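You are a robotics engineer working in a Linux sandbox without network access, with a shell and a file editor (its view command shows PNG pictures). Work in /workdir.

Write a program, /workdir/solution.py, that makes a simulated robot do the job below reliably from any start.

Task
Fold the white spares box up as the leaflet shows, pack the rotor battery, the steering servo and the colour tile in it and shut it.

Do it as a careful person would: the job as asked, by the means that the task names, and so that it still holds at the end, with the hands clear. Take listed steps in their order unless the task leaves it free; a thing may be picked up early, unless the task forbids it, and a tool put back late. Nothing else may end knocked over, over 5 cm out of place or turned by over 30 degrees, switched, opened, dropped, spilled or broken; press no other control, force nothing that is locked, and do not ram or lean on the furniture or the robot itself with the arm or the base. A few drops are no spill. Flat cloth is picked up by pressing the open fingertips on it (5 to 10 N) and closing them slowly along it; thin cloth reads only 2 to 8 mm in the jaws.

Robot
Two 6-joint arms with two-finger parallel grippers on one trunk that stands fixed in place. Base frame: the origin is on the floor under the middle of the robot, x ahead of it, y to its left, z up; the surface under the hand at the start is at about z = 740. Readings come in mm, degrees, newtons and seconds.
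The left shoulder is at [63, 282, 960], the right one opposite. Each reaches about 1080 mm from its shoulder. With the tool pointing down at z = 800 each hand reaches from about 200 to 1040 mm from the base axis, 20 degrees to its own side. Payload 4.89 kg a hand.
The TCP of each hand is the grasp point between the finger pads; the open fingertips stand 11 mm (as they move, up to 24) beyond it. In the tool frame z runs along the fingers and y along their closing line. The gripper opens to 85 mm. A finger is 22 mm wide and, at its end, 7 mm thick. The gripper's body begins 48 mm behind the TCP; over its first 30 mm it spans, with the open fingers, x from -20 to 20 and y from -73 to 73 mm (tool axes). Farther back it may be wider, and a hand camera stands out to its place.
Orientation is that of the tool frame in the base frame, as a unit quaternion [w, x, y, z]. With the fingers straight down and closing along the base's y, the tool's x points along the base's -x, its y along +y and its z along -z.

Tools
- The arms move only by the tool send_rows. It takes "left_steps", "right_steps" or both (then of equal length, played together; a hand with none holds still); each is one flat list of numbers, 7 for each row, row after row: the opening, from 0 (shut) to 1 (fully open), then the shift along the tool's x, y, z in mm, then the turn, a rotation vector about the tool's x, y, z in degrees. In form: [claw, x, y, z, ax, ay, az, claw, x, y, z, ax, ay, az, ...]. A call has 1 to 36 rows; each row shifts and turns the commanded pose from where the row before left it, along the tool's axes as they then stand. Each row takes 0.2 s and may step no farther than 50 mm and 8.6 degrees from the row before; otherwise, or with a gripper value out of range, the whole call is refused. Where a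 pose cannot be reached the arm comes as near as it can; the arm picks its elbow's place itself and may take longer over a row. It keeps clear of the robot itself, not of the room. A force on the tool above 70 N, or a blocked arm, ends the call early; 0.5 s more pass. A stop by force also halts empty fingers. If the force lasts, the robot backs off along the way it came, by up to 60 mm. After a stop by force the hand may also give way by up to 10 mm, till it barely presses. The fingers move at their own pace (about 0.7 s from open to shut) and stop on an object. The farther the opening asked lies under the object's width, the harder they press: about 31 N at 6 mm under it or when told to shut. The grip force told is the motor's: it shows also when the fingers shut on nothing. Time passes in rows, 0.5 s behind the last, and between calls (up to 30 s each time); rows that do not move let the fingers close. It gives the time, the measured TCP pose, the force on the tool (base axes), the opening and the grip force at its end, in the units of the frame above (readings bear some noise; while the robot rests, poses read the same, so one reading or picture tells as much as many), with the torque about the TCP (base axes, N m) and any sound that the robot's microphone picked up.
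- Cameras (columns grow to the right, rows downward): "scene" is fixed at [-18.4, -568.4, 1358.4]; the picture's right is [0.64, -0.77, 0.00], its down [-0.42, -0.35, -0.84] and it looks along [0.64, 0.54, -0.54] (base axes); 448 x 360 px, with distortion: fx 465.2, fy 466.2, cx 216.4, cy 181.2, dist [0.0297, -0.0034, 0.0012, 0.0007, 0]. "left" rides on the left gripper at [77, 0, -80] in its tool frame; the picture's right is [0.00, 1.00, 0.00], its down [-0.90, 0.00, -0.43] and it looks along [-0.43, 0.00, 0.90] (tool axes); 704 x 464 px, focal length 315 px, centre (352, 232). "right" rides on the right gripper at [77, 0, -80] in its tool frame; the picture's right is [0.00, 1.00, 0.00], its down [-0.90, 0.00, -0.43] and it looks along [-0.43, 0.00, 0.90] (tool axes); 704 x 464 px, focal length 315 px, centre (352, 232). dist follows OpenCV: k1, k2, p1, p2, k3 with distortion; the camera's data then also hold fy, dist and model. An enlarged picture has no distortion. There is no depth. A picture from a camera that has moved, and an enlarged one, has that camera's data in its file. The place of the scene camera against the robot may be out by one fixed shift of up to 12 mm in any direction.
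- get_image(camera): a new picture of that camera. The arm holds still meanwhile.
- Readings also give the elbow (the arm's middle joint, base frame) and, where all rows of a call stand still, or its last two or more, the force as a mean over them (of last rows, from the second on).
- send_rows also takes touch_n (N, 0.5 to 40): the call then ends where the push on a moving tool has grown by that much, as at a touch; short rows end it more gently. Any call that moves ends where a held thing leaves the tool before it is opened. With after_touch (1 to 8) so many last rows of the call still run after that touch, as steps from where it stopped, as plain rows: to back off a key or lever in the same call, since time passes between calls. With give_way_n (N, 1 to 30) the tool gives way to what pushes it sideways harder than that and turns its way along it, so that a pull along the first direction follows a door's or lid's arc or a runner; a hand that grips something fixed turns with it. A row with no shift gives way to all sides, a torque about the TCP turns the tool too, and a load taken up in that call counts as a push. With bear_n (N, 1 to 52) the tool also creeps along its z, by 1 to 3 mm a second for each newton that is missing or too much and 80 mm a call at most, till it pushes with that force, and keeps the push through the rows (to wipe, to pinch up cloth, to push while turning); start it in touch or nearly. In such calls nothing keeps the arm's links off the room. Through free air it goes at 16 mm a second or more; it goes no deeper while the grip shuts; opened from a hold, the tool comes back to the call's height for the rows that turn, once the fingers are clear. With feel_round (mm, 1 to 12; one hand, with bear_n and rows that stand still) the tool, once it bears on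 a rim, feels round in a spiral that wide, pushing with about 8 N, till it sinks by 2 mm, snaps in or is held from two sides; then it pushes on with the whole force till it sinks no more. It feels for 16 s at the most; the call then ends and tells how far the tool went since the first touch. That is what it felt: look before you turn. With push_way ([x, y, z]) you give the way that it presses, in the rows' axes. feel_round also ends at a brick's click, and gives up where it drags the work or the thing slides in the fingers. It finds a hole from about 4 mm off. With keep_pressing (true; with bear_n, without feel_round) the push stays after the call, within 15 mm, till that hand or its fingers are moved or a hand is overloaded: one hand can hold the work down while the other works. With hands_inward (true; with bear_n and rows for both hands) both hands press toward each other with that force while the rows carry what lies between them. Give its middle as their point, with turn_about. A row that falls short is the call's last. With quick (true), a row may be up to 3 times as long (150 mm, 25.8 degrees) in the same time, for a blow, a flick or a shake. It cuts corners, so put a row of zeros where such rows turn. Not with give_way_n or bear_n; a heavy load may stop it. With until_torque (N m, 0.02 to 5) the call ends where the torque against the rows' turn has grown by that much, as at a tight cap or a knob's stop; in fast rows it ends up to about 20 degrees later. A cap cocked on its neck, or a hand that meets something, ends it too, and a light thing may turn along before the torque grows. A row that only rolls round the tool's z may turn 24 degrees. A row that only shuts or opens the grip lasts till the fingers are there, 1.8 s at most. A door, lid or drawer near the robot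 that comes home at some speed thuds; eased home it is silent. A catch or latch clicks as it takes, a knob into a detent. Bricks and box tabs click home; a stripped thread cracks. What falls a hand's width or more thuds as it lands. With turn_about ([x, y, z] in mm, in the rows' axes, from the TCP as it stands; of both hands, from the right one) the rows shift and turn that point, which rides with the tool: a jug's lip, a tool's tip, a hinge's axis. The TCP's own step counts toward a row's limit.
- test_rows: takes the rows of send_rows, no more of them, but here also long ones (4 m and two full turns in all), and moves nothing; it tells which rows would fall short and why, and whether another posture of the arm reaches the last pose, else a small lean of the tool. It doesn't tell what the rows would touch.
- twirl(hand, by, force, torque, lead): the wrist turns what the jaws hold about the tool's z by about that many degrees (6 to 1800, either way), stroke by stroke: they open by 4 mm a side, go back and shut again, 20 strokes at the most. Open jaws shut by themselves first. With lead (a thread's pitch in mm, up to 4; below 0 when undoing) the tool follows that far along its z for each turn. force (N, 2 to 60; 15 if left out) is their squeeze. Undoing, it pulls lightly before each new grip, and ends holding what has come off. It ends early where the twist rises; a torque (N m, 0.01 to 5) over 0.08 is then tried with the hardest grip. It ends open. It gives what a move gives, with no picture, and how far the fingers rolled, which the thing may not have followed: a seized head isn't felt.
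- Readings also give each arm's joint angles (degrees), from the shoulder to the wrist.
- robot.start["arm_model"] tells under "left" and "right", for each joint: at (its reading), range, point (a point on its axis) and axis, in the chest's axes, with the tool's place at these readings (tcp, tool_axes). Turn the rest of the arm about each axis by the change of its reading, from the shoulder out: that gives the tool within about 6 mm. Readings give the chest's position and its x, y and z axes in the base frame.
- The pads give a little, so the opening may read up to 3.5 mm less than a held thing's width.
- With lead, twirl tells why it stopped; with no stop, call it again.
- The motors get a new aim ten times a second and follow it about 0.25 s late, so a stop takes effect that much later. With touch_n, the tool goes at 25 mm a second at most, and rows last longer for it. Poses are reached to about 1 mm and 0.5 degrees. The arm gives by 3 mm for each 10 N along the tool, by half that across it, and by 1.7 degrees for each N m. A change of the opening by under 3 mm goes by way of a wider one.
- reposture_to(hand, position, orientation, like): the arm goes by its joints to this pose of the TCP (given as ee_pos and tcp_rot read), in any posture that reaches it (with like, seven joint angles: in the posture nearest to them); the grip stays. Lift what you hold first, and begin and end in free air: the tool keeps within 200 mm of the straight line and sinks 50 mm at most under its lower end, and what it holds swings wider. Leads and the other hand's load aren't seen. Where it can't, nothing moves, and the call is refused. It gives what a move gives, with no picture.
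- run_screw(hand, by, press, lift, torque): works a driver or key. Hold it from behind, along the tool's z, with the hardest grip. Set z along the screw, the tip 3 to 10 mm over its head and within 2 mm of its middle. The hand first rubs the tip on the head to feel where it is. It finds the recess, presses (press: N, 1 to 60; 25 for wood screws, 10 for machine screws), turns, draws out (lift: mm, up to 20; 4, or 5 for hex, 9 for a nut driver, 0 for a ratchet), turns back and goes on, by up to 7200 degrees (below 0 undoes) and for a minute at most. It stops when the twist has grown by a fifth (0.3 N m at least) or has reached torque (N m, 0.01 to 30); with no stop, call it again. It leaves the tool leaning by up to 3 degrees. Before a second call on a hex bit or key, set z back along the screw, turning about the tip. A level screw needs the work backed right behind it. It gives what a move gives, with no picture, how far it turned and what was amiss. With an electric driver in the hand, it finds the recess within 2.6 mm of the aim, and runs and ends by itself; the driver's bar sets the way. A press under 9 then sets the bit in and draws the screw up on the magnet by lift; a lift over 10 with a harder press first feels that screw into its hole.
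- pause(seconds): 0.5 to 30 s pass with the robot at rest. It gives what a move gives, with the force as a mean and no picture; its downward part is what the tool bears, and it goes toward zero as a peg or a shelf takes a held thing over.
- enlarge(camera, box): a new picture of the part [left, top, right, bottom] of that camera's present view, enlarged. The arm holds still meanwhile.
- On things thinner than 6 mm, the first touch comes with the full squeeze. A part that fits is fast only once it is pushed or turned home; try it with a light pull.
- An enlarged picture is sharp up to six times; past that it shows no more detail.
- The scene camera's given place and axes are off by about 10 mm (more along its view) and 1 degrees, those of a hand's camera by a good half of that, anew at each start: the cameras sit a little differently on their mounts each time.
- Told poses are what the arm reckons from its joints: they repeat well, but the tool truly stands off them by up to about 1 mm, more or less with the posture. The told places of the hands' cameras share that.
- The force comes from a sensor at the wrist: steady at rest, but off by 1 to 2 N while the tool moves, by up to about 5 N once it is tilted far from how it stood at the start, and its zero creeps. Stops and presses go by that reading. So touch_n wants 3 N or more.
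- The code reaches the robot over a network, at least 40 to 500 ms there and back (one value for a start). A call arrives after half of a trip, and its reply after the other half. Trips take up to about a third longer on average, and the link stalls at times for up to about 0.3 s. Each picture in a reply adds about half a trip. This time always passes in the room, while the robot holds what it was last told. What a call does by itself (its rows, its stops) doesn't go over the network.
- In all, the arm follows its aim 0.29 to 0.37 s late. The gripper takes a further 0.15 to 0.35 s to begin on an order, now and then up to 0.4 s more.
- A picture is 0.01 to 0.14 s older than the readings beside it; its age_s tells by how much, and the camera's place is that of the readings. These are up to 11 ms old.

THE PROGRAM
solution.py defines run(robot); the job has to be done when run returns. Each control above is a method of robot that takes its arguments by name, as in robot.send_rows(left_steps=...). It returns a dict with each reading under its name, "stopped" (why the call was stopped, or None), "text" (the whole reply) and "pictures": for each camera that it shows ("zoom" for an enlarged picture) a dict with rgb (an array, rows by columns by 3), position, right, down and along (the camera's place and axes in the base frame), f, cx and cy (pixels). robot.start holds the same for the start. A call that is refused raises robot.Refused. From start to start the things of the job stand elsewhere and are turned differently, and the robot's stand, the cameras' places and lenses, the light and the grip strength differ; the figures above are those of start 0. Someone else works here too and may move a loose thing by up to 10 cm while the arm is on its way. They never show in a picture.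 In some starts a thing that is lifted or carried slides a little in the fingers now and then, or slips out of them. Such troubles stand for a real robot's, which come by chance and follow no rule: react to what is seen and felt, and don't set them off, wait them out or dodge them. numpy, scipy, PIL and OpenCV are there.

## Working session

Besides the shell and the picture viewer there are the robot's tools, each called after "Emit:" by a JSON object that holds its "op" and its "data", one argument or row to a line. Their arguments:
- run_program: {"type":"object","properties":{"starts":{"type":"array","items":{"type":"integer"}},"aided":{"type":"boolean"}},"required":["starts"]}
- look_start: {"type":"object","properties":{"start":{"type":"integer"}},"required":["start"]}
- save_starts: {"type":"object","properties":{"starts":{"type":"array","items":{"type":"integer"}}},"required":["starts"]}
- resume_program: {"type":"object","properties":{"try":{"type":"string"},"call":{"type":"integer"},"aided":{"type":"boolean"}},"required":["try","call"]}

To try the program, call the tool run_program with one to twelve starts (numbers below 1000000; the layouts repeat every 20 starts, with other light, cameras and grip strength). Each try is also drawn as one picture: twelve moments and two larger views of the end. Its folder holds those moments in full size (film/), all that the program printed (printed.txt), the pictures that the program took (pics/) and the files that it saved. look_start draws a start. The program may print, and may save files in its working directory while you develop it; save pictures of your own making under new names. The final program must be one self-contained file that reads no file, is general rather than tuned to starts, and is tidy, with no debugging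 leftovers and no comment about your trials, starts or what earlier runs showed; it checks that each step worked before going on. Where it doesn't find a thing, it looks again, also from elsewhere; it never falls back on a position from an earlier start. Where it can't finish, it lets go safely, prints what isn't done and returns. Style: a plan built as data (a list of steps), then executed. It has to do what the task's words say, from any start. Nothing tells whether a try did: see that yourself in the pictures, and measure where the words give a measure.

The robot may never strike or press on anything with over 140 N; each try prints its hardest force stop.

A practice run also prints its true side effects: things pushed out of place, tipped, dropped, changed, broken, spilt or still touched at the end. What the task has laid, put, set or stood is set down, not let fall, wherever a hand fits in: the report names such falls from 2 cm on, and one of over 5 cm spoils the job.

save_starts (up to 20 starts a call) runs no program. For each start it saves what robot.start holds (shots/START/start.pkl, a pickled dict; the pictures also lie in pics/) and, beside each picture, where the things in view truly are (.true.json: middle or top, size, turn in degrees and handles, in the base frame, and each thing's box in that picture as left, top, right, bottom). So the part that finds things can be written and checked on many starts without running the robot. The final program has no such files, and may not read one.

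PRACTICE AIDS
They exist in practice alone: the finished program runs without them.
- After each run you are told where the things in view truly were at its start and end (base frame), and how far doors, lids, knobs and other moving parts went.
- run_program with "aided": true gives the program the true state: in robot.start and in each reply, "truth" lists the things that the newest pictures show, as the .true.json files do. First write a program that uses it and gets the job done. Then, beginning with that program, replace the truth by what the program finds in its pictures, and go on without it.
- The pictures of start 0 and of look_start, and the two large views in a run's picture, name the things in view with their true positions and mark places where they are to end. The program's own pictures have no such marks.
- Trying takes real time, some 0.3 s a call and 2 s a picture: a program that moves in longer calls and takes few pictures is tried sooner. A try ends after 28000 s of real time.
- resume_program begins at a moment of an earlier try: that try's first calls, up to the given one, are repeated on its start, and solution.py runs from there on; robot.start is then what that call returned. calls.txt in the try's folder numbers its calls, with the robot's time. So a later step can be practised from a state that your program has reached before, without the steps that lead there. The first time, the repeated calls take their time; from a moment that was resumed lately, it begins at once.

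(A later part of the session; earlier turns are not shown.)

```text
truly, at the end (base frame, mm): white spares box inside top [552.0, 97.0, 743.0], turned 179.0 degrees; white spares box wall top middle [553.0, 168.0, 789.0], turned to 90.4 degrees (shut 90.0, open 0.0); white spares box front wall middle [553.0, 171.0, 765.0], turned to 89.4 degrees (shut 90.0, open 0.0); white spares box lid flap middle [553.0, 157.0, 763.0], turned to 99.0 degrees (shut 90.0, open 0.0); white spares box lid middle [551.0, 94.0, 785.0], turned to 92.6 degrees (shut 90.0, open 0.0); white spares box back wall middle [550.0, 28.0, 765.0], turned to 90.5 degrees (shut 90.0, open 0.0); white spares box right side middle [455.0, 101.0, 765.0], turned to 90.3 degrees (shut 90.0, open 0.0); white spares box right lid wing middle [459.0, 98.0, 767.0], turned to 87.8 degrees (shut 90.0, open 0.0); white spares box left lid wing middle [644.0, 94.0, 767.0], turned to 87.8 degrees (shut 90.0, open 0.0); white spares box left side middle [648.0, 97.0, 765.0], turned to 90.3 degrees (shut 90.0, open 0.0)
truly, parts that move: white spares box lid turns from 90 (shut) to 0 (open) degrees: -0 at the start, -0.2 to 92.6 on the way, 92.6 at the end; white spares box inner wall turns from 90 (shut) to 0 (open) degrees: 0 at the start, 0 to 109.1 on the way, 88.8 at the end; white spares box right lid wing turns from 90 (shut) to 0 (open) degrees: 0 at the start, 0 to 91 on the way, 87.8 at the end; white spares box lid flap turns from 90 (shut) to 0 (open) degrees: 0 at the start, 0 to 168.7 on the way, 99 at the end; white spares box wall top turns from 90 (shut) to 0 (open) degrees: -0 at the start, -0.1 to 98.7 on the way, 90.4 at the end; white spares box back wall turns from 90 (shut) to 0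 (open) degrees: -0 at the start, -0.2 to 90.5 on the way, 90.5 at the end; white spares box right back ear turns from 90 (shut) to 0 (open) degrees: 0 at the start, -74.7 to 152.5 on the way, 90 at the end; white spares box right front ear turns from 90 (shut) to 0 (open) degrees: -0 at the start, -74.8 to 141 on the way, 89.6 at the end
done: find the blank and the spares
done: make room round the blank
done: fold the far side up
done: fold the near side up
done: fold the near back ear in
done: fold the far back ear in
done: fold the far front ear in
done: fold the near front ear in
done: raise the front wall
done: roll the inner wall into its slots
done: fold the far wing up
done: fold the near wing up
done: fold the flap up
done: raise the back wall
done: pack the rotor battery
pack the steering servo: the steering servo slipped out of the fingers
done: pack the steering servo
pack the colour tile: the colour tile slipped out of the fingers
done: pack the colour tile
done: shut the lid with its wings and flap inside

start 211: the program ran to its end; ended at 620 s after 316 calls; force stops 0; side effects: none; picture: runs/044_start211/film.png
truly, at the start (base frame, mm): white spares box middle [495.0, -23.0, 741.0], turned 179.0 degrees; rotor battery middle [382.0, 274.0, 750.0], turned 32.0 degrees; white spares box inside top [495.0, -25.0, 743.0], turned 179.0 degrees; steering servo middle [511.0, 220.0, 750.0], turned 159.0 degrees; colour tile middle [406.0, -376.0, 749.0], turned 19.0 degrees; white spares box left lid wing middle [600.0, -214.0, 741.0], turned to 0.0 degrees (shut 90.0, open 0.0); white spares box lid flap middle [488.0, -294.0, 741.0], turned to 0.0 degrees (shut 90.0, open 0.0); white spares box left back ear middle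 [612.0, -121.0, 741.0], turned to 0.0 degrees (shut 90.0, open 0.0); white spares box lid middle [490.0, -208.0, 741.0], turned to -0.0 degrees (shut 90.0, open 0.0); leaflet middle [742.0, 23.0, 873.0], turned -85.0 degrees; white spares box back wall middle [492.0, -118.0, 741.0], turned to -0.0 degrees (shut 90.0, open 0.0); white spares box left side middle [615.0, -26.0, 741.0], turned to 0.0 degrees (shut 90.0, open 0.0); white spares box right lid wing middle [380.0, -208.0, 741.0], turned to 0.0 degrees (shut 90.0, open 0.0); white spares box left front ear middle [617.0, 71.0, 741.0], turned to -0.0 degrees (shut 90.0, open 0.0); white spares box inner wall middle [499.0, 125.0, 741.0], turned to 0.0 degrees (shut 90.0, open 0.0)
truly, at the end (base frame, mm): white spares box middle [461.0, -11.0, 741.0], turned -180.0 degrees; white spares box inside top [461.0, -12.0, 743.0], turned -180.0 degrees; white spares box wall top middle [461.0, 58.0, 789.0], turned to 89.1 degrees (shut 90.0, open 0.0); white spares box front wall middle [461.0, 61.0, 765.0], turned to 89.4 degrees (shut 90.0, open 0.0); white spares box lid flap middle [461.0, 47.0, 763.0], turned to 99.1 degrees (shut 90.0, open 0.0); white spares box lid middle [461.0, -15.0, 785.0], turned to 92.6 degrees (shut 90.0, open 0.0); white spares box back wall middle [461.0, -82.0, 765.0], turned to 90.5 degrees (shut 90.0, open 0.0); white spares box right side middle [364.0, -11.0, 765.0], turned to 89.9 degrees (shut 90.0, open 0.0); white spares box right lid wing middle [368.0, -13.0, 767.0], turned to 87.7 degrees (shut 90.0, open 0.0); white spares box left lid wing middle [553.0, -13.0, 767.0], turned to 87.7 degrees (shut 90.0, open 0.0); white spares box left side middle [557.0, -11.0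, 765.0], turned to 89.9 degrees (shut 90.0, open 0.0)
truly, parts that move: white spares box left lid wing turns from 90 (shut) to 0 (open) degrees: 0 at the start, 0 to 94.2 on the way, 87.7 at the end; white spares box lid flap turns from 90 (shut) to 0 (open) degrees: 0 at the start, 0 to 169 on the way, 99.1 at the end; white spares box left back ear turns from 90 (shut) to 0 (open) degrees: 0 at the start, -74.3 to 153.9 on the way, 90 at the end; white spares box lid turns from 90 (shut) to 0 (open) degrees: -0 at the start, -0.2 to 92.6 on the way, 92.6 at the end; white spares box back wall turns from 90 (shut) to 0 (open) degrees: -0 at the start, -0.2 to 90.5 on the way, 90.5 at the end; white spares box left side turns from 90 (shut) to 0 (open) degrees: 0 at the start, 0 to 159.5 on the way, 89.9 at the end; white spares box right lid wing turns from 90 (shut) to 0 (open) degrees: 0 at the start, 0 to 93.2 on the way, 87.7 at the end; white spares box left front ear turns from 90 (shut) to 0 (open) degrees: -0 at the start, -74.4 to 139.5 on the way, 89.6 at the end
done: find the blank and the spares
done: make room round the blank
done: fold the far side up
done: fold the near side up
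done: fold the near back ear in
done: fold the far back ear in
done: fold the far front ear in
done: fold the near front ear in
done: raise the front wall
done: roll the inner wall into its slots
done: fold the far wing up
done: fold the near wing up
done: fold the flap up
done: raise the back wall
done: pack the rotor battery
done: pack the steering servo
done: pack the colour tile
done: shut the lid with its wings and flap inside

start 212: the program ran to its end; ended at 641 s after 302 calls; force stops 0; side effects: none; picture: runs/044_start212/film.png
truly, at the start (base frame, mm): white spares box middle [524.0, -39.0, 741.0], turned 173.0 degrees; rotor battery middle [501.0, 272.0, 750.0], turned -100.0 degrees; white spares box inside top [524.0, -41.0, 743.0], turned 173.0 degrees; steering servo middle [600.0, 249.0, 750.0], turned -78.0 degrees; colour tile middle [558.0, -448.0, 749.0], turned -58.0 degrees; white spares box left lid wing middle [610.0, -239.0, 741.0], turned to 0.0 degrees (shut 90.0, open 0.0); white spares box lid flap middle [491.0, -308.0, 741.0], turned to 0.0 degrees (shut 90.0, open 0.0); white spares box lid middle [501.0, -223.0, 741.0], turned to -0.0 degrees (shut 90.0, open 0.0); white spares box left back ear middle [631.0, -148.0, 741.0], turned to 0.0 degrees (shut 90.0, open 0.0); white spares box back wall middle [512.0, -134.0, 741.0], turned to -0.0 degrees (shut 90.0, open 0.0); white spares box right lid wing middle [392.0, -213.0, 741.0], turned to 0.0 degrees (shut 90.0, open 0.0); white spares box right back ear middle [393.0, -119.0, 741.0], turned to 0.0 degrees (shut 90.0, open 0.0); white spares box left side middle [643.0, -54.0, 741.0], turned to 0.0 degrees (shut 90.0, open 0.0); white spares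 box inner wall middle [542.0, 108.0, 741.0], turned to 0.0 degrees (shut 90.0, open 0.0); white spares box wall top middle [539.0, 82.0, 741.0], turned to -0.0 degrees (shut 90.0, open 0.0); white spares box front wall middle [535.0, 56.0, 741.0], turned to -0.0 degrees (shut 90.0, open 0.0)
truly, at the end (base frame, mm): white spares box inside top [531.0, -41.0, 743.0], turned 174.0 degrees; white spares box wall top middle [538.0, 29.0, 789.0], turned to 87.2 degrees (shut 90.0, open 0.0); white spares box front wall middle [539.0, 32.0, 765.0], turned to 89.4 degrees (shut 90.0, open 0.0); white spares box inner wall middle [538.0, 25.0, 766.0], turned to 91.9 degrees (shut 90.0, open 0.0); white spares box lid flap middle [537.0, 18.0, 763.0], turned to 99.4 degrees (shut 90.0, open 0.0); white spares box lid middle [530.0, -44.0, 785.0], turned to 92.6 degrees (shut 90.0, open 0.0); white spares box back wall middle [523.0, -110.0, 765.0], turned to 90.5 degrees (shut 90.0, open 0.0); white spares box right side middle [435.0, -29.0, 765.0], turned to 89.9 degrees (shut 90.0, open 0.0); white spares box right lid wing middle [438.0, -32.0, 767.0], turned to 87.7 degrees (shut 90.0, open 0.0); white spares box left lid wing middle [623.0, -52.0, 767.0], turned to 87.8 degrees (shut 90.0, open 0.0); white spares box left side middle [627.0, -50.0, 765.0], turned to 90.0 degrees (shut 90.0, open 0.0)
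truly, parts that move: white spares box left lid wing turns from 90 (shut) to 0 (open) degrees: 0 at the start, 0 to 95.4 on the way, 87.8 at the end; white spares box lid flap turns from 90 (shut) to 0 (open) degrees: 0 at the start, 0 to 169.1 on the way, 99.4 at the end; white spares box lid turns from 90 (shut) to 0 (open) degrees: -0 at the start, -0.3 to 92.6 on the way, 92.6 at the end; white spares box left back ear turns from 90 (shut) to 0 (open) degrees: 0 at the start, -73.9 to 151.4 on the way, 90 at the end; white spares box back wall turns from 90 (shut) to 0 (open) degrees: -0 at the start, -0.2 to 90.5 on the way, 90.5 at the end; white spares box right lid wing turns from 90 (shut) to 0 (open) degrees: 0 at the start, 0 to 92.5 on the way, 87.7 at the end; white spares box right back ear turns from 90 (shut) to 0 (open) degrees: 0 at the start, -74.9 to 154.5 on the way, 90 at the end; white spares box left side turns from 90 (shut) to 0 (open) degrees: 0 at the start, 0 to 159.4 on the way, 90 at the end
done: find the blank and the spares
done: make room round the blank
done: fold the far side up
done: fold the near side up
done: fold the near back ear in
done: fold the far back ear in
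done: fold the far front ear in
done: fold the near front ear in
done: raise the front wall
done: roll the inner wall into its slots
done: fold the far wing up
done: fold the near wing up
done: fold the flap up
done: raise the back wall
done: pack the rotor battery
done: pack the steering servo
done: pack the colour tile
done: shut the lid with its wings and flap inside

start 213: the program ran to its end; ended at 665 s after 314 calls; force stops 0; side effects: none; picture: runs/044_start213/film.png
truly, at the start (base frame, mm): white spares box middle [515.0, 92.0, 741.0], turned 164.0 degrees; rotor battery middle [470.0, 409.0, 750.0], turned -123.0 degrees; white spares box inside top [515.0, 91.0, 743.0], turned 164.0 degrees; steering servo middle [648.0, 441.0, 750.0], turned -148.0 degrees; colour tile middle [517.0, -277.0, 749.0], turned -175.0 degrees; leaflet middle [792.0, 14.0, 873.0], turned -99.0 degrees; white spares box left back ear middle [605.0, -31.0, 741.0], turned to 0.0 degrees (shut 90.0, open 0.0); white spares box left side middle [631.0, 60.0, 741.0], turned to 0.0 degrees (shut 90.0, open 0.0); white spares box left lid wing middle [570.0, -118.0, 741.0], turned to 0.0 degrees (shut 90.0, open 0.0); white spares box back wall middle [489.0, 1.0, 741.0], turned to -0.0 degrees (shut 90.0, open 0.0); white spares box lid middle [465.0, -86.0, 741.0], turned to -0.0 degrees (shut 90.0, open 0.0); white spares box left front ear middle [657.0, 154.0, 741.0], turned to -0.0 degrees (shut 90.0, open 0.0); white spares box lid flap middle [442.0, -168.0, 741.0], turned to 0.0 degrees (shut 90.0, open 0.0); white spares box front wall middle [541.0, 184.0, 741.0], turned to -0.0 degrees (shut 90.0, open 0.0); white spares box inner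 wall middle [555.0, 235.0, 741.0], turned to 0.0 degrees (shut 90.0, open 0.0); white spares box right front ear middle [426.0, 219.0, 741.0], turned to -0.0 degrees (shut 90.0, open 0.0)
truly, at the end (base frame, mm): white spares box inside top [520.0, 95.0, 743.0], turned 174.0 degrees; white spares box wall top middle [527.0, 165.0, 789.0], turned to 89.6 degrees (shut 90.0, open 0.0); white spares box front wall middle [527.0, 168.0, 765.0], turned to 89.4 degrees (shut 90.0, open 0.0); white spares box lid flap middle [526.0, 154.0, 763.0], turned to 99.0 degrees (shut 90.0, open 0.0); white spares box lid middle [520.0, 92.0, 785.0], turned to 92.6 degrees (shut 90.0, open 0.0); white spares box back wall middle [513.0, 26.0, 765.0], turned to 90.5 degrees (shut 90.0, open 0.0); white spares box right side middle [424.0, 106.0, 765.0], turned to 89.9 degrees (shut 90.0, open 0.0); white spares box right lid wing middle [428.0, 103.0, 767.0], turned to 87.8 degrees (shut 90.0, open 0.0); white spares box left lid wing middle [612.0, 85.0, 767.0], turned to 87.8 degrees (shut 90.0, open 0.0); white spares box left side middle [616.0, 87.0, 765.0], turned to 90.0 degrees (shut 90.0, open 0.0)
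truly, parts that move: white spares box left back ear turns from 90 (shut) to 0 (open) degrees: 0 at the start, -72 to 153.3 on the way, 90 at the end; white spares box left side turns from 90 (shut) to 0 (open) degrees: 0 at the start, 0 to 158.8 on the way, 90 at the end; white spares box left lid wing turns from 90 (shut) to 0 (open) degrees: 0 at the start, 0 to 95.1 on the way, 87.8 at the end; white spares box back wall turns from 90 (shut) to 0 (open) degrees: -0 at the start, -0.2 to 90.5 on the way, 90.5 at the end; white spares box lid turns from 90 (shut) to 0 (open) degrees: -0 at the start, -0.3 to 92.6 on the way, 92.6 at the end; white spares box left front ear turns from 90 (shut) to 0 (open) degrees: -0 at the start, -72 to 141.4 on the way, 89.6 at the end; white spares box lid flap turns from 90 (shut) to 0 (open) degrees: 0 at the start, 0 to 168.6 on the way, 99 at the end; white spares box front wall turns from 90 (shut) to 0 (open) degrees: -0 at the start, -0 to 90.3 on the way, 89.4 at the end
done: find the blank and the spares
done: make room round the blank
done: fold the far side up
done: fold the near side up
done: fold the near back ear in
done: fold the far back ear in
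done: fold the far front ear in
done: fold the near front ear in
done: raise the front wall
done: roll the inner wall into its slots
done: fold the far wing up
done: fold the near wing up
done: fold the flap up
done: raise the back wall
done: pack the rotor battery
done: pack the steering servo
done: pack the colour tile
done: shut the lid with its wings and flap inside

start 214: the program ran to its end; ended at 611 s after 304 calls; force stops 0; side effects: none; picture: runs/044_start214/film.png
truly, at the start (base frame, mm): white spares box middle [436.0, -12.0, 741.0], turned 177.0 degrees; rotor battery middle [609.0, 273.0, 750.0], turned 70.0 degrees; white spares box inside top [436.0, -14.0, 743.0], turned 177.0 degrees; colour tile middle [642.0, -341.0, 749.0], turned 23.0 degrees; leaflet middle [822.0, 48.0, 873.0], turned -101.0 degrees; white spares box left lid wing middle [537.0, -206.0, 741.0], turned to 0.0 degrees (shut 90.0, open 0.0); white spares box left front ear middle [561.0, 79.0, 741.0], turned to -0.0 degrees (shut 90.0, open 0.0); white spares box left back ear middle [552.0, -113.0, 741.0], turned to 0.0 degrees (shut 90.0, open 0.0); white spares box inner wall middle [444.0, 136.0, 741.0], turned to 0.0 degrees (shut 90.0, open 0.0); white spares box lid flap middle [423.0, -283.0, 741.0], turned to 0.0 degrees (shut 90.0, open 0.0); white spares box lid middle [427.0, -197.0, 741.0], turned to -0.0 degrees (shut 90.0, open 0.0); white spares box front wall middle [441.0, 83.0, 741.0], turned to -0.0 degrees (shut 90.0, open 0.0); white spares box left side middle [556.0, -18.0, 741.0], turned to 0.0 degrees (shut 90.0, open 0.0); white spares box back wall middle [432.0, -107.0, 741.0], turned to -0.0 degrees (shut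 90.0, open 0.0)
truly, at the end (base frame, mm): white spares box inside top [441.0, -13.0, 743.0], turned 177.0 degrees; white spares box wall top middle [444.0, 57.0, 789.0], turned to 88.4 degrees (shut 90.0, open 0.0); white spares box front wall middle [444.0, 60.0, 765.0], turned to 89.4 degrees (shut 90.0, open 0.0); white spares box inner wall middle [444.0, 53.0, 766.0], turned to 90.7 degrees (shut 90.0, open 0.0); white spares box lid flap middle [444.0, 46.0, 763.0], turned to 98.7 degrees (shut 90.0, open 0.0); white spares box lid middle [441.0, -16.0, 785.0], turned to 92.6 degrees (shut 90.0, open 0.0); white spares box back wall middle [438.0, -83.0, 765.0], turned to 90.5 degrees (shut 90.0, open 0.0); white spares box right side middle [345.0, -7.0, 765.0], turned to 90.1 degrees (shut 90.0, open 0.0); white spares box right lid wing middle [348.0, -10.0, 767.0], turned to 87.8 degrees (shut 90.0, open 0.0); white spares box left lid wing middle [533.0, -18.0, 767.0], turned to 87.8 degrees (shut 90.0, open 0.0); white spares box left side middle [537.0, -16.0, 765.0], turned to 90.3 degrees (shut 90.0, open 0.0)
truly, parts that move: white spares box left lid wing turns from 90 (shut) to 0 (open) degrees: 0 at the start, 0 to 94.7 on the way, 87.8 at the end; white spares box left front ear turns from 90 (shut) to 0 (open) degrees: -0 at the start, -74.2 to 140 on the way, 89.6 at the end; white spares box left back ear turns from 90 (shut) to 0 (open) degrees: 0 at the start, -74.1 to 153 on the way, 90 at the end; white spares box inner wall turns from 90 (shut) to 0 (open) degrees: 0 at the start, -0.3 to 108.9 on the way, 90.7 at the end; white spares box lid flap turns from 90 (shut) to 0 (open) degrees: 0 at the start, 0 to 168.2 on the way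, 98.7 at the end; white spares box lid turns from 90 (shut) to 0 (open) degrees: -0 at the start, -0.3 to 92.6 on the way, 92.6 at the end; white spares box front wall turns from 90 (shut) to 0 (open) degrees: -0 at the start, -0 to 91.1 on the way, 89.4 at the end; white spares box left side turns from 90 (shut) to 0 (open) degrees: 0 at the start, 0 to 159.5 on the way, 90.3 at the end
done: find the blank and the spares
done: make room round the blank
done: fold the far side up
done: fold the near side up
done: fold the near back ear in
done: fold the far back ear in
done: fold the far front ear in
done: fold the near front ear in
done: raise the front wall
done: roll the inner wall into its slots
done: fold the far wing up
done: fold the near wing up
done: fold the flap up
done: raise the back wall
done: pack the rotor battery
done: pack the steering servo
done: pack the colour tile
done: shut the lid with its wings and flap inside
```

```bash
cd /workdir; cp solution.py v/fallback2.py; cat mont.py; for r in runs/044_*; do echo $r $(ls $r/pics/*.png | tail -6 | xargs -n1 basename); done; ls runs/044_start200/film
```

```text
import sys
from PIL import Image
def mont(files,out,cols,scale=1.0):
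    ims=[Image.open(f).convert('RGB') for f in files]
    w=max(i.width for i in ims);h=max(i.height for i in ims)
    w=int(w*scale);h=int(h*scale)
    rows=(len(ims)+cols-1)//cols
    M=Image.new('RGB',(w*cols,h*rows))
    for k,i in enumerate(ims):
        M.paste(i.resize((int(i.width*scale),int(i.height*scale)),Image.LANCZOS),((k%cols)*w,(k//cols)*h))
    M.save(out)
if __name__=='__main__':
    mont(sys.argv[4:],sys.argv[1],int(sys.argv[2]),float(sys.argv[3]))
runs/044_start200 333_right.png 344_left.png 346_left.png 348_left.png 363_left.png 372_right.png
runs/044_start202 335_right.png 346_left.png 348_left.png 350_left.png 365_left.png 374_right.png
runs/044_start204 320_right.png 331_left.png 333_left.png 335_left.png 350_left.png 359_right.png
runs/044_start207 332_left.png 334_left.png 336_left.png 351_left.png 353_left.png 362_right.png
runs/044_start208 313_right.png 324_left.png 326_left.png 328_left.png 343_left.png 352_right.png
runs/044_start209 400_right.png 410_left.png 412_left.png 414_left.png 429_left.png 438_right.png
runs/044_start211 321_right.png 332_left.png 334_left.png 336_left.png 352_left.png 360_right.png
runs/044_start212 307_right.png 318_left.png 320_left.png 322_left.png 337_left.png 346_right.png
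runs/044_start213 321_right.png 331_left.png 333_left.png 336_left.png 351_left.png 359_right.png
runs/044_start214 309_right.png 320_left.png 322_left.png 324_left.png 339_left.png 348_right.png
00_0s.png
01_19s.png
02_57s.png
03_79s.png
04_102s.png
05_138s.png
06_202s.png
07_255s.png
08_319s.png
09_401s.png
10_561s.png
11_640s.png
```

View /workdir/runs/044_start209/film.png

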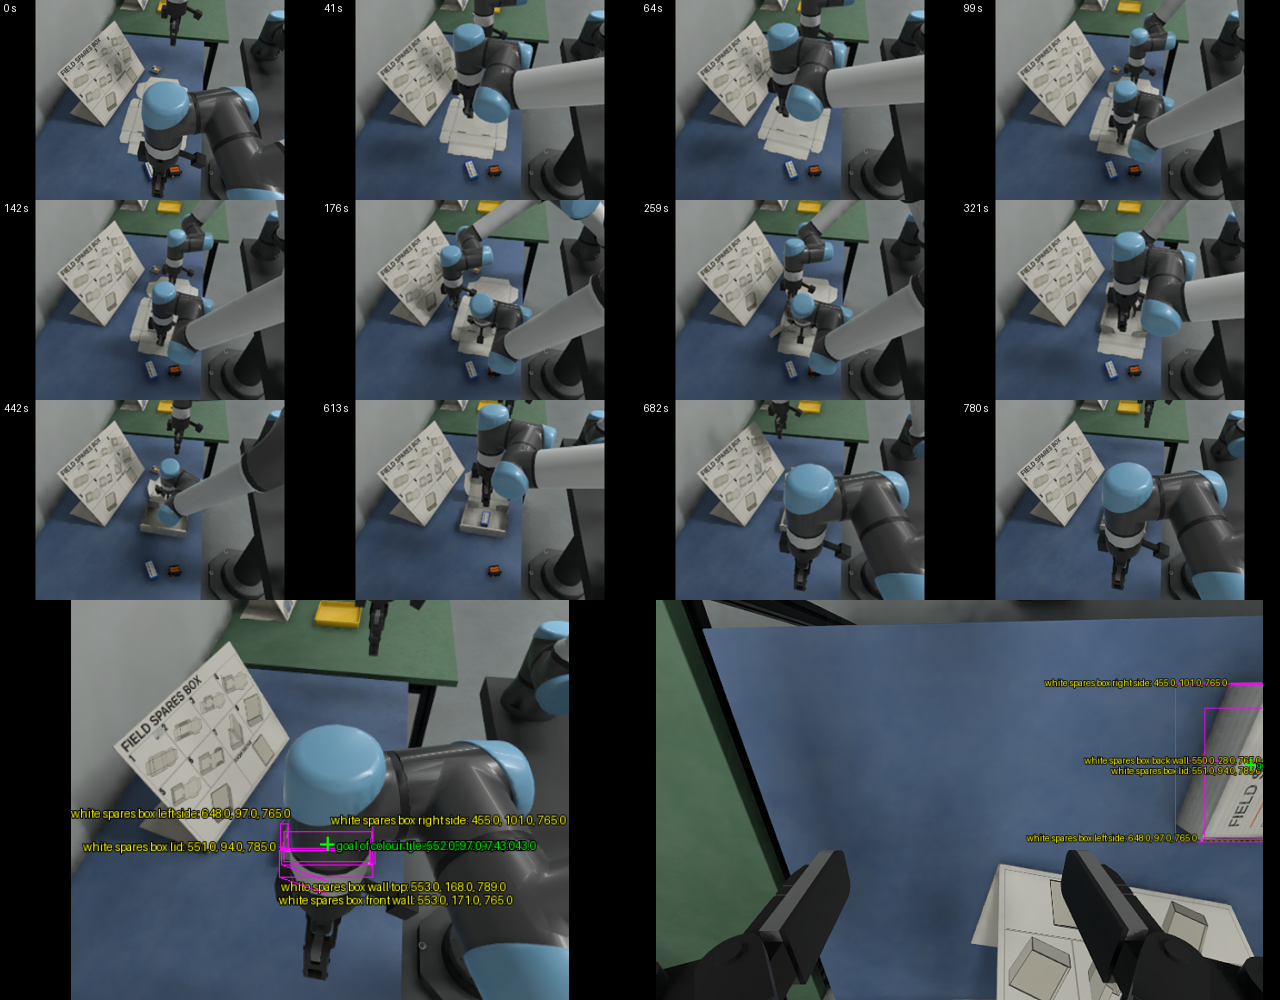

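```bash
cd /workdir; cat > v/endm.py <<'EOF'
import sys,glob,json
from PIL import Image,ImageDraw
runs=sorted(sum((glob.glob(a) for a in sys.argv[1:]),[]))
cols=5; W,H=300,230; rows=(len(runs)+cols-1)//cols
M=Image.new('RGB',(W*cols,2*H*rows))
for k,r in enumerate(runs):
    fs=[f for f in sorted(glob.glob(r+'/pics/*.png'))]
    n=[int(f.split('/')[-1].split('_')[0]) for f in fs]
    i=len(fs)-2
    while n[i]-n[i-1]<8: i-=1
    tray=Image.open(fs[i-2]).convert('RGB').crop((130,0,574,340)).resize((W,H))
    end=Image.open(fs[-1]).convert('RGB').crop((150,60,554,370)).resize((W,H))
    x,y=(k%cols)*W,(k//cols)*2*H
    M.paste(tray,(x,y)); M.paste(end,(x,y+H)); ImageDraw.Draw(M).text((x+3,y+3),r.split('/')[-1],fill='yellow')
M.save('v/o.png')
EOF
python3 v/endm.py 'runs/044_*'
```

```text
(no output)
```

View /workdir/v/o.png

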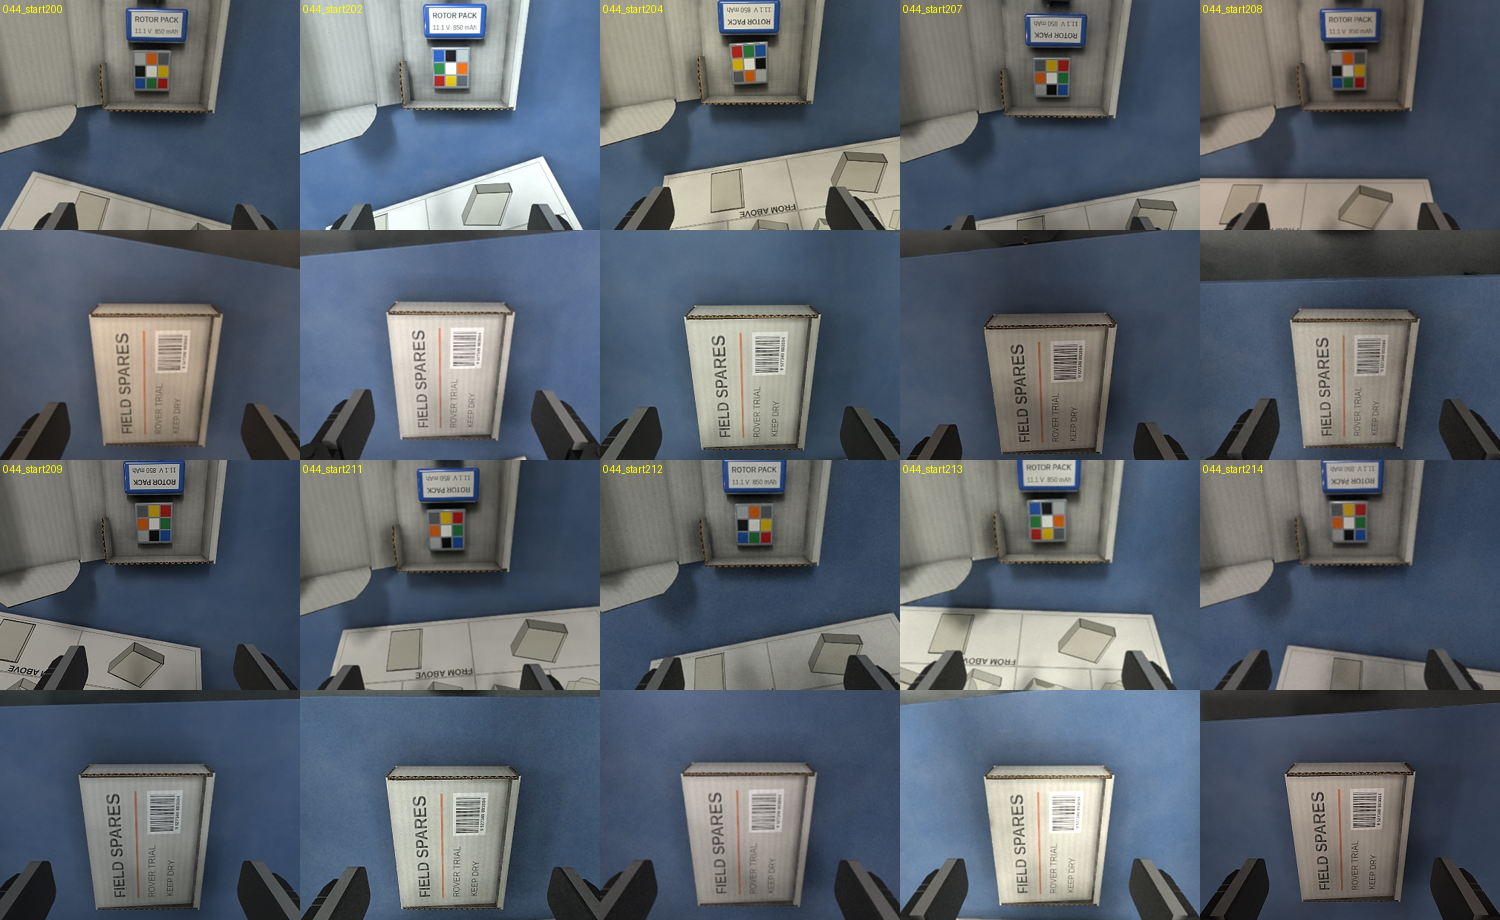

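```bash
cd /workdir; sed -i 's/fs\[i-2\]).convert(.RGB.).crop((130,0,574,340))/fs[i-1]).convert("RGB").crop((130,0,574,340))/' v/endm.py; python3 v/endm.py 'runs/044_*'; cp v/o.png v/o44.png
```

```text
(no output)
```

Emit:
{"op": "run_program", "data": {
  "starts": [301,303,305,306,310,315,316,317,318,319]
}}

```text
start 301: the program ran to its end; ended at 726 s after 312 calls; force stops 0; side effects: none; picture: runs/045_start301/film.png
truly, at the start (base frame, mm): white spares box middle [425.0, 19.0, 741.0], turned -164.0 degrees; white spares box inside top [425.0, 17.0, 743.0], turned -164.0 degrees; steering servo middle [447.0, 261.0, 750.0], turned -36.0 degrees; colour tile middle [474.0, -403.0, 749.0], turned 112.0 degrees; white spares box left lid wing middle [581.0, -133.0, 741.0], turned to 0.0 degrees (shut 90.0, open 0.0); white spares box lid flap middle [498.0, -242.0, 741.0], turned to 0.0 degrees (shut 90.0, open 0.0); white spares box left front ear middle [514.0, 145.0, 741.0], turned to -0.0 degrees (shut 90.0, open 0.0); leaflet middle [739.0, 48.0, 873.0], turned -93.0 degrees; white spares box lid middle [475.0, -160.0, 741.0], turned to -0.0 degrees (shut 90.0, open 0.0); white spares box inner wall middle [385.0, 162.0, 741.0], turned to 0.0 degrees (shut 90.0, open 0.0); white spares box left back ear middle [566.0, -40.0, 741.0], turned to 0.0 degrees (shut 90.0, open 0.0); white spares box wall top middle [392.0, 136.0, 741.0], turned to -0.0 degrees (shut 90.0, open 0.0); white spares box front wall middle [399.0, 110.0, 741.0], turned to -0.0 degrees (shut 90.0, open 0.0); white spares box left side middle [541.0, 51.0, 741.0], turned to 0.0 degrees (shut 90.0, open 0.0); white spares box back wall middle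 [451.0, -73.0, 741.0], turned to -0.0 degrees (shut 90.0, open 0.0); white spares box right lid wing middle [370.0, -192.0, 741.0], turned to 0.0 degrees (shut 90.0, open 0.0)
truly, at the end (base frame, mm): white spares box inside top [444.0, 11.0, 743.0], turned -176.0 degrees; white spares box wall top middle [440.0, 81.0, 789.0], turned to 90.0 degrees (shut 90.0, open 0.0); white spares box front wall middle [440.0, 85.0, 765.0], turned to 89.4 degrees (shut 90.0, open 0.0); white spares box inner wall middle [440.0, 77.0, 765.0], turned to 89.1 degrees (shut 90.0, open 0.0); white spares box lid flap middle [440.0, 70.0, 763.0], turned to 99.2 degrees (shut 90.0, open 0.0); white spares box lid middle [444.0, 8.0, 785.0], turned to 92.6 degrees (shut 90.0, open 0.0); white spares box back wall middle [449.0, -58.0, 765.0], turned to 90.5 degrees (shut 90.0, open 0.0); white spares box right side middle [348.0, 7.0, 765.0], turned to 89.9 degrees (shut 90.0, open 0.0); white spares box right lid wing middle [352.0, 4.0, 767.0], turned to 87.7 degrees (shut 90.0, open 0.0); white spares box left lid wing middle [537.0, 16.0, 767.0], turned to 87.7 degrees (shut 90.0, open 0.0); white spares box left side middle [540.0, 19.0, 765.0], turned to 89.9 degrees (shut 90.0, open 0.0)
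truly, parts that move: white spares box left lid wing turns from 90 (shut) to 0 (open) degrees: 0 at the start, 0 to 96.6 on the way, 87.7 at the end; white spares box lid flap turns from 90 (shut) to 0 (open) degrees: 0 at the start, 0 to 168.4 on the way, 99.2 at the end; white spares box left front ear turns from 90 (shut) to 0 (open) degrees: -0 at the start, -74.9 to 141.3 on the way, 89.6 at the end; white spares box lid turns from 90 (shut) to 0 (open) degrees: -0 at the start, -0.4 to 92.6 on the way, 92.6 at the end; white spares box inner wall turns from 90 (shut) to 0 (open) degrees: 0 at the start, 0 to 109.1 on the way, 89.1 at the end; white spares box left back ear turns from 90 (shut) to 0 (open) degrees: 0 at the start, -74.9 to 152.1 on the way, 90 at the end; white spares box wall top turns from 90 (shut) to 0 (open) degrees: -0 at the start, -0 to 97.6 on the way, 90 at the end; white spares box front wall turns from 90 (shut) to 0 (open) degrees: -0 at the start, -0 to 90.4 on the way, 89.4 at the end
done: find the blank and the spares
done: make room round the blank
done: fold the far side up
done: fold the near side up
done: fold the near back ear in
done: fold the far back ear in
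done: fold the far front ear in
done: fold the near front ear in
done: raise the front wall
done: roll the inner wall into its slots
done: fold the far wing up
done: fold the near wing up
done: fold the flap up
done: raise the back wall
done: pack the rotor battery
done: pack the steering servo
done: pack the colour tile
done: shut the lid with its wings and flap inside

start 303: the program ran to its end; ended at 683 s after 300 calls; force stops 0; side effects: none; picture: runs/045_start303/film.png
truly, at the start (base frame, mm): white spares box middle [553.0, 44.0, 741.0], turned -179.0 degrees; rotor battery middle [646.0, 292.0, 750.0], turned 35.0 degrees; white spares box inside top [553.0, 42.0, 743.0], turned -179.0 degrees; steering servo middle [459.0, 267.0, 750.0], turned 69.0 degrees; colour tile middle [447.0, -289.0, 749.0], turned 167.0 degrees; white spares box inner wall middle [551.0, 192.0, 741.0], turned to 0.0 degrees (shut 90.0, open 0.0); white spares box wall top middle [551.0, 166.0, 741.0], turned to -0.0 degrees (shut 90.0, open 0.0); white spares box front wall middle [552.0, 139.0, 741.0], turned to -0.0 degrees (shut 90.0, open 0.0); white spares box right front ear middle [432.0, 140.0, 741.0], turned to -0.0 degrees (shut 90.0, open 0.0); white spares box left front ear middle [672.0, 142.0, 741.0], turned to -0.0 degrees (shut 90.0, open 0.0); white spares box left lid wing middle [665.0, -143.0, 741.0], turned to 0.0 degrees (shut 90.0, open 0.0); white spares box lid flap middle [556.0, -227.0, 741.0], turned to 0.0 degrees (shut 90.0, open 0.0); white spares box lid middle [555.0, -142.0, 741.0], turned to -0.0 degrees (shut 90.0, open 0.0); white spares box left back ear middle [674.0, -50.0, 741.0], turned to 0.0 degrees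 (shut 90.0, open 0.0); white spares box back wall middle [554.0, -52.0, 741.0], turned to -0.0 degrees (shut 90.0, open 0.0); white spares box right side middle [433.0, 42.0, 741.0], turned to 0.0 degrees (shut 90.0, open 0.0)
truly, at the end (base frame, mm): white spares box middle [559.0, 45.0, 741.0], turned -179.0 degrees; white spares box inside top [559.0, 44.0, 743.0], turned -179.0 degrees; white spares box wall top middle [557.0, 114.0, 789.0], turned to 88.4 degrees (shut 90.0, open 0.0); white spares box front wall middle [557.0, 117.0, 765.0], turned to 89.4 degrees (shut 90.0, open 0.0); white spares box lid flap middle [558.0, 103.0, 763.0], turned to 98.8 degrees (shut 90.0, open 0.0); white spares box lid middle [559.0, 41.0, 785.0], turned to 92.6 degrees (shut 90.0, open 0.0); white spares box back wall middle [560.0, -26.0, 765.0], turned to 90.5 degrees (shut 90.0, open 0.0); white spares box right back ear middle [490.0, -24.0, 765.0], turned to 90.0 degrees (shut 90.0, open 0.0); white spares box right side middle [462.0, 43.0, 765.0], turned to 89.9 degrees (shut 90.0, open 0.0); white spares box right lid wing middle [466.0, 41.0, 767.0], turned to 87.7 degrees (shut 90.0, open 0.0); white spares box left side middle [655.0, 47.0, 765.0], turned to 89.9 degrees (shut 90.0, open 0.0)
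truly, parts that move: white spares box inner wall turns from 90 (shut) to 0 (open) degrees: 0 at the start, 0 to 109.5 on the way, 90.7 at the end; white spares box wall top turns from 90 (shut) to 0 (open) degrees: -0 at the start, -0 to 96.4 on the way, 88.4 at the end; white spares box front wall turns from 90 (shut) to 0 (open) degrees: -0 at the start, -0 to 90.1 on the way, 89.4 at the end; white spares box right front ear turns from 90 (shut) to 0 (open) degrees: -0 at the start, -75.8 to 140.2 on the way, 89.6 at the end; white spares box left front ear turns from 90 (shut) to 0 (open) degrees: -0 at the start, -74.6 to 140.9 on the way, 89.6 at the end; white spares box left lid wing turns from 90 (shut) to 0 (open) degrees: 0 at the start, 0 to 94.1 on the way, 87.7 at the end; white spares box lid flap turns from 90 (shut) to 0 (open) degrees: 0 at the start, 0 to 167.8 on the way, 98.8 at the end; white spares box lid turns from 90 (shut) to 0 (open) degrees: -0 at the start, -0.3 to 92.6 on the way, 92.6 at the end
done: find the blank and the spares
done: make room round the blank
done: fold the far side up
done: fold the near side up
done: fold the near back ear in
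done: fold the far back ear in
done: fold the far front ear in
done: fold the near front ear in
done: raise the front wall
done: roll the inner wall into its slots
done: fold the far wing up
done: fold the near wing up
done: fold the flap up
done: raise the back wall
done: pack the rotor battery
done: pack the steering servo
done: pack the colour tile
done: shut the lid with its wings and flap inside

start 305: the program ran to its end; ended at 745 s after 323 calls; force stops 0; side effects: none; picture: runs/045_start305/film.png
truly, at the start (base frame, mm): white spares box middle [575.0, -45.0, 741.0], turned -150.0 degrees; rotor battery middle [598.0, 272.0, 750.0], turned -163.0 degrees; white spares box inside top [576.0, -47.0, 743.0], turned -150.0 degrees; steering servo middle [689.0, 199.0, 750.0], turned -88.0 degrees; colour tile middle [747.0, -416.0, 749.0], turned -82.0 degrees; white spares box right lid wing middle [574.0, -263.0, 741.0], turned to 0.0 degrees (shut 90.0, open 0.0); white spares box right back ear middle [519.0, -187.0, 741.0], turned to 0.0 degrees (shut 90.0, open 0.0); white spares box lid middle [668.0, -206.0, 741.0], turned to -0.0 degrees (shut 90.0, open 0.0); white spares box back wall middle [623.0, -128.0, 741.0], turned to -0.0 degrees (shut 90.0, open 0.0); white spares box right side middle [471.0, -105.0, 741.0], turned to 0.0 degrees (shut 90.0, open 0.0); white spares box lid flap middle [710.0, -280.0, 741.0], turned to 0.0 degrees (shut 90.0, open 0.0); white spares box left lid wing middle [764.0, -154.0, 741.0], turned to 0.0 degrees (shut 90.0, open 0.0); white spares box inner wall middle [501.0, 83.0, 741.0], turned to 0.0 degrees (shut 90.0, open 0.0); white spares box left back ear middle [727.0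, -68.0, 741.0], turned to 0.0 degrees (shut 90.0, open 0.0); white spares box wall top middle [514.0, 61.0, 741.0], turned to -0.0 degrees (shut 90.0, open 0.0); white spares box left front ear middle [631.0, 99.0, 741.0], turned to -0.0 degrees (shut 90.0, open 0.0)
truly, at the end (base frame, mm): white spares box middle [593.0, -27.0, 741.0], turned -174.0 degrees; white spares box inside top [594.0, -29.0, 743.0], turned -174.0 degrees; white spares box wall top middle [586.0, 41.0, 789.0], turned to 89.9 degrees (shut 90.0, open 0.0); white spares box front wall middle [585.0, 45.0, 765.0], turned to 89.4 degrees (shut 90.0, open 0.0); white spares box right front ear middle [519.0, 34.0, 765.0], turned to 89.6 degrees (shut 90.0, open 0.0); white spares box lid flap middle [587.0, 31.0, 763.0], turned to 98.8 degrees (shut 90.0, open 0.0); white spares box lid middle [594.0, -31.0, 785.0], turned to 92.2 degrees (shut 90.0, open 0.0); white spares box back wall middle [601.0, -98.0, 765.0], turned to 90.5 degrees (shut 90.0, open 0.0); white spares box right back ear middle [532.0, -103.0, 765.0], turned to 90.0 degrees (shut 90.0, open 0.0); white spares box right side middle [497.0, -38.0, 765.0], turned to 89.9 degrees (shut 90.0, open 0.0); white spares box right lid wing middle [502.0, -40.0, 768.0], turned to 87.7 degrees (shut 90.0, open 0.0); white spares box left lid wing middle [686.0, -19.0, 767.0], turned to 87.7 degrees (shut 90.0, open 0.0); white spares box left side middle [689.0, -16.0, 765.0], turned to 89.9 degrees (shut 90.0, open 0.0)
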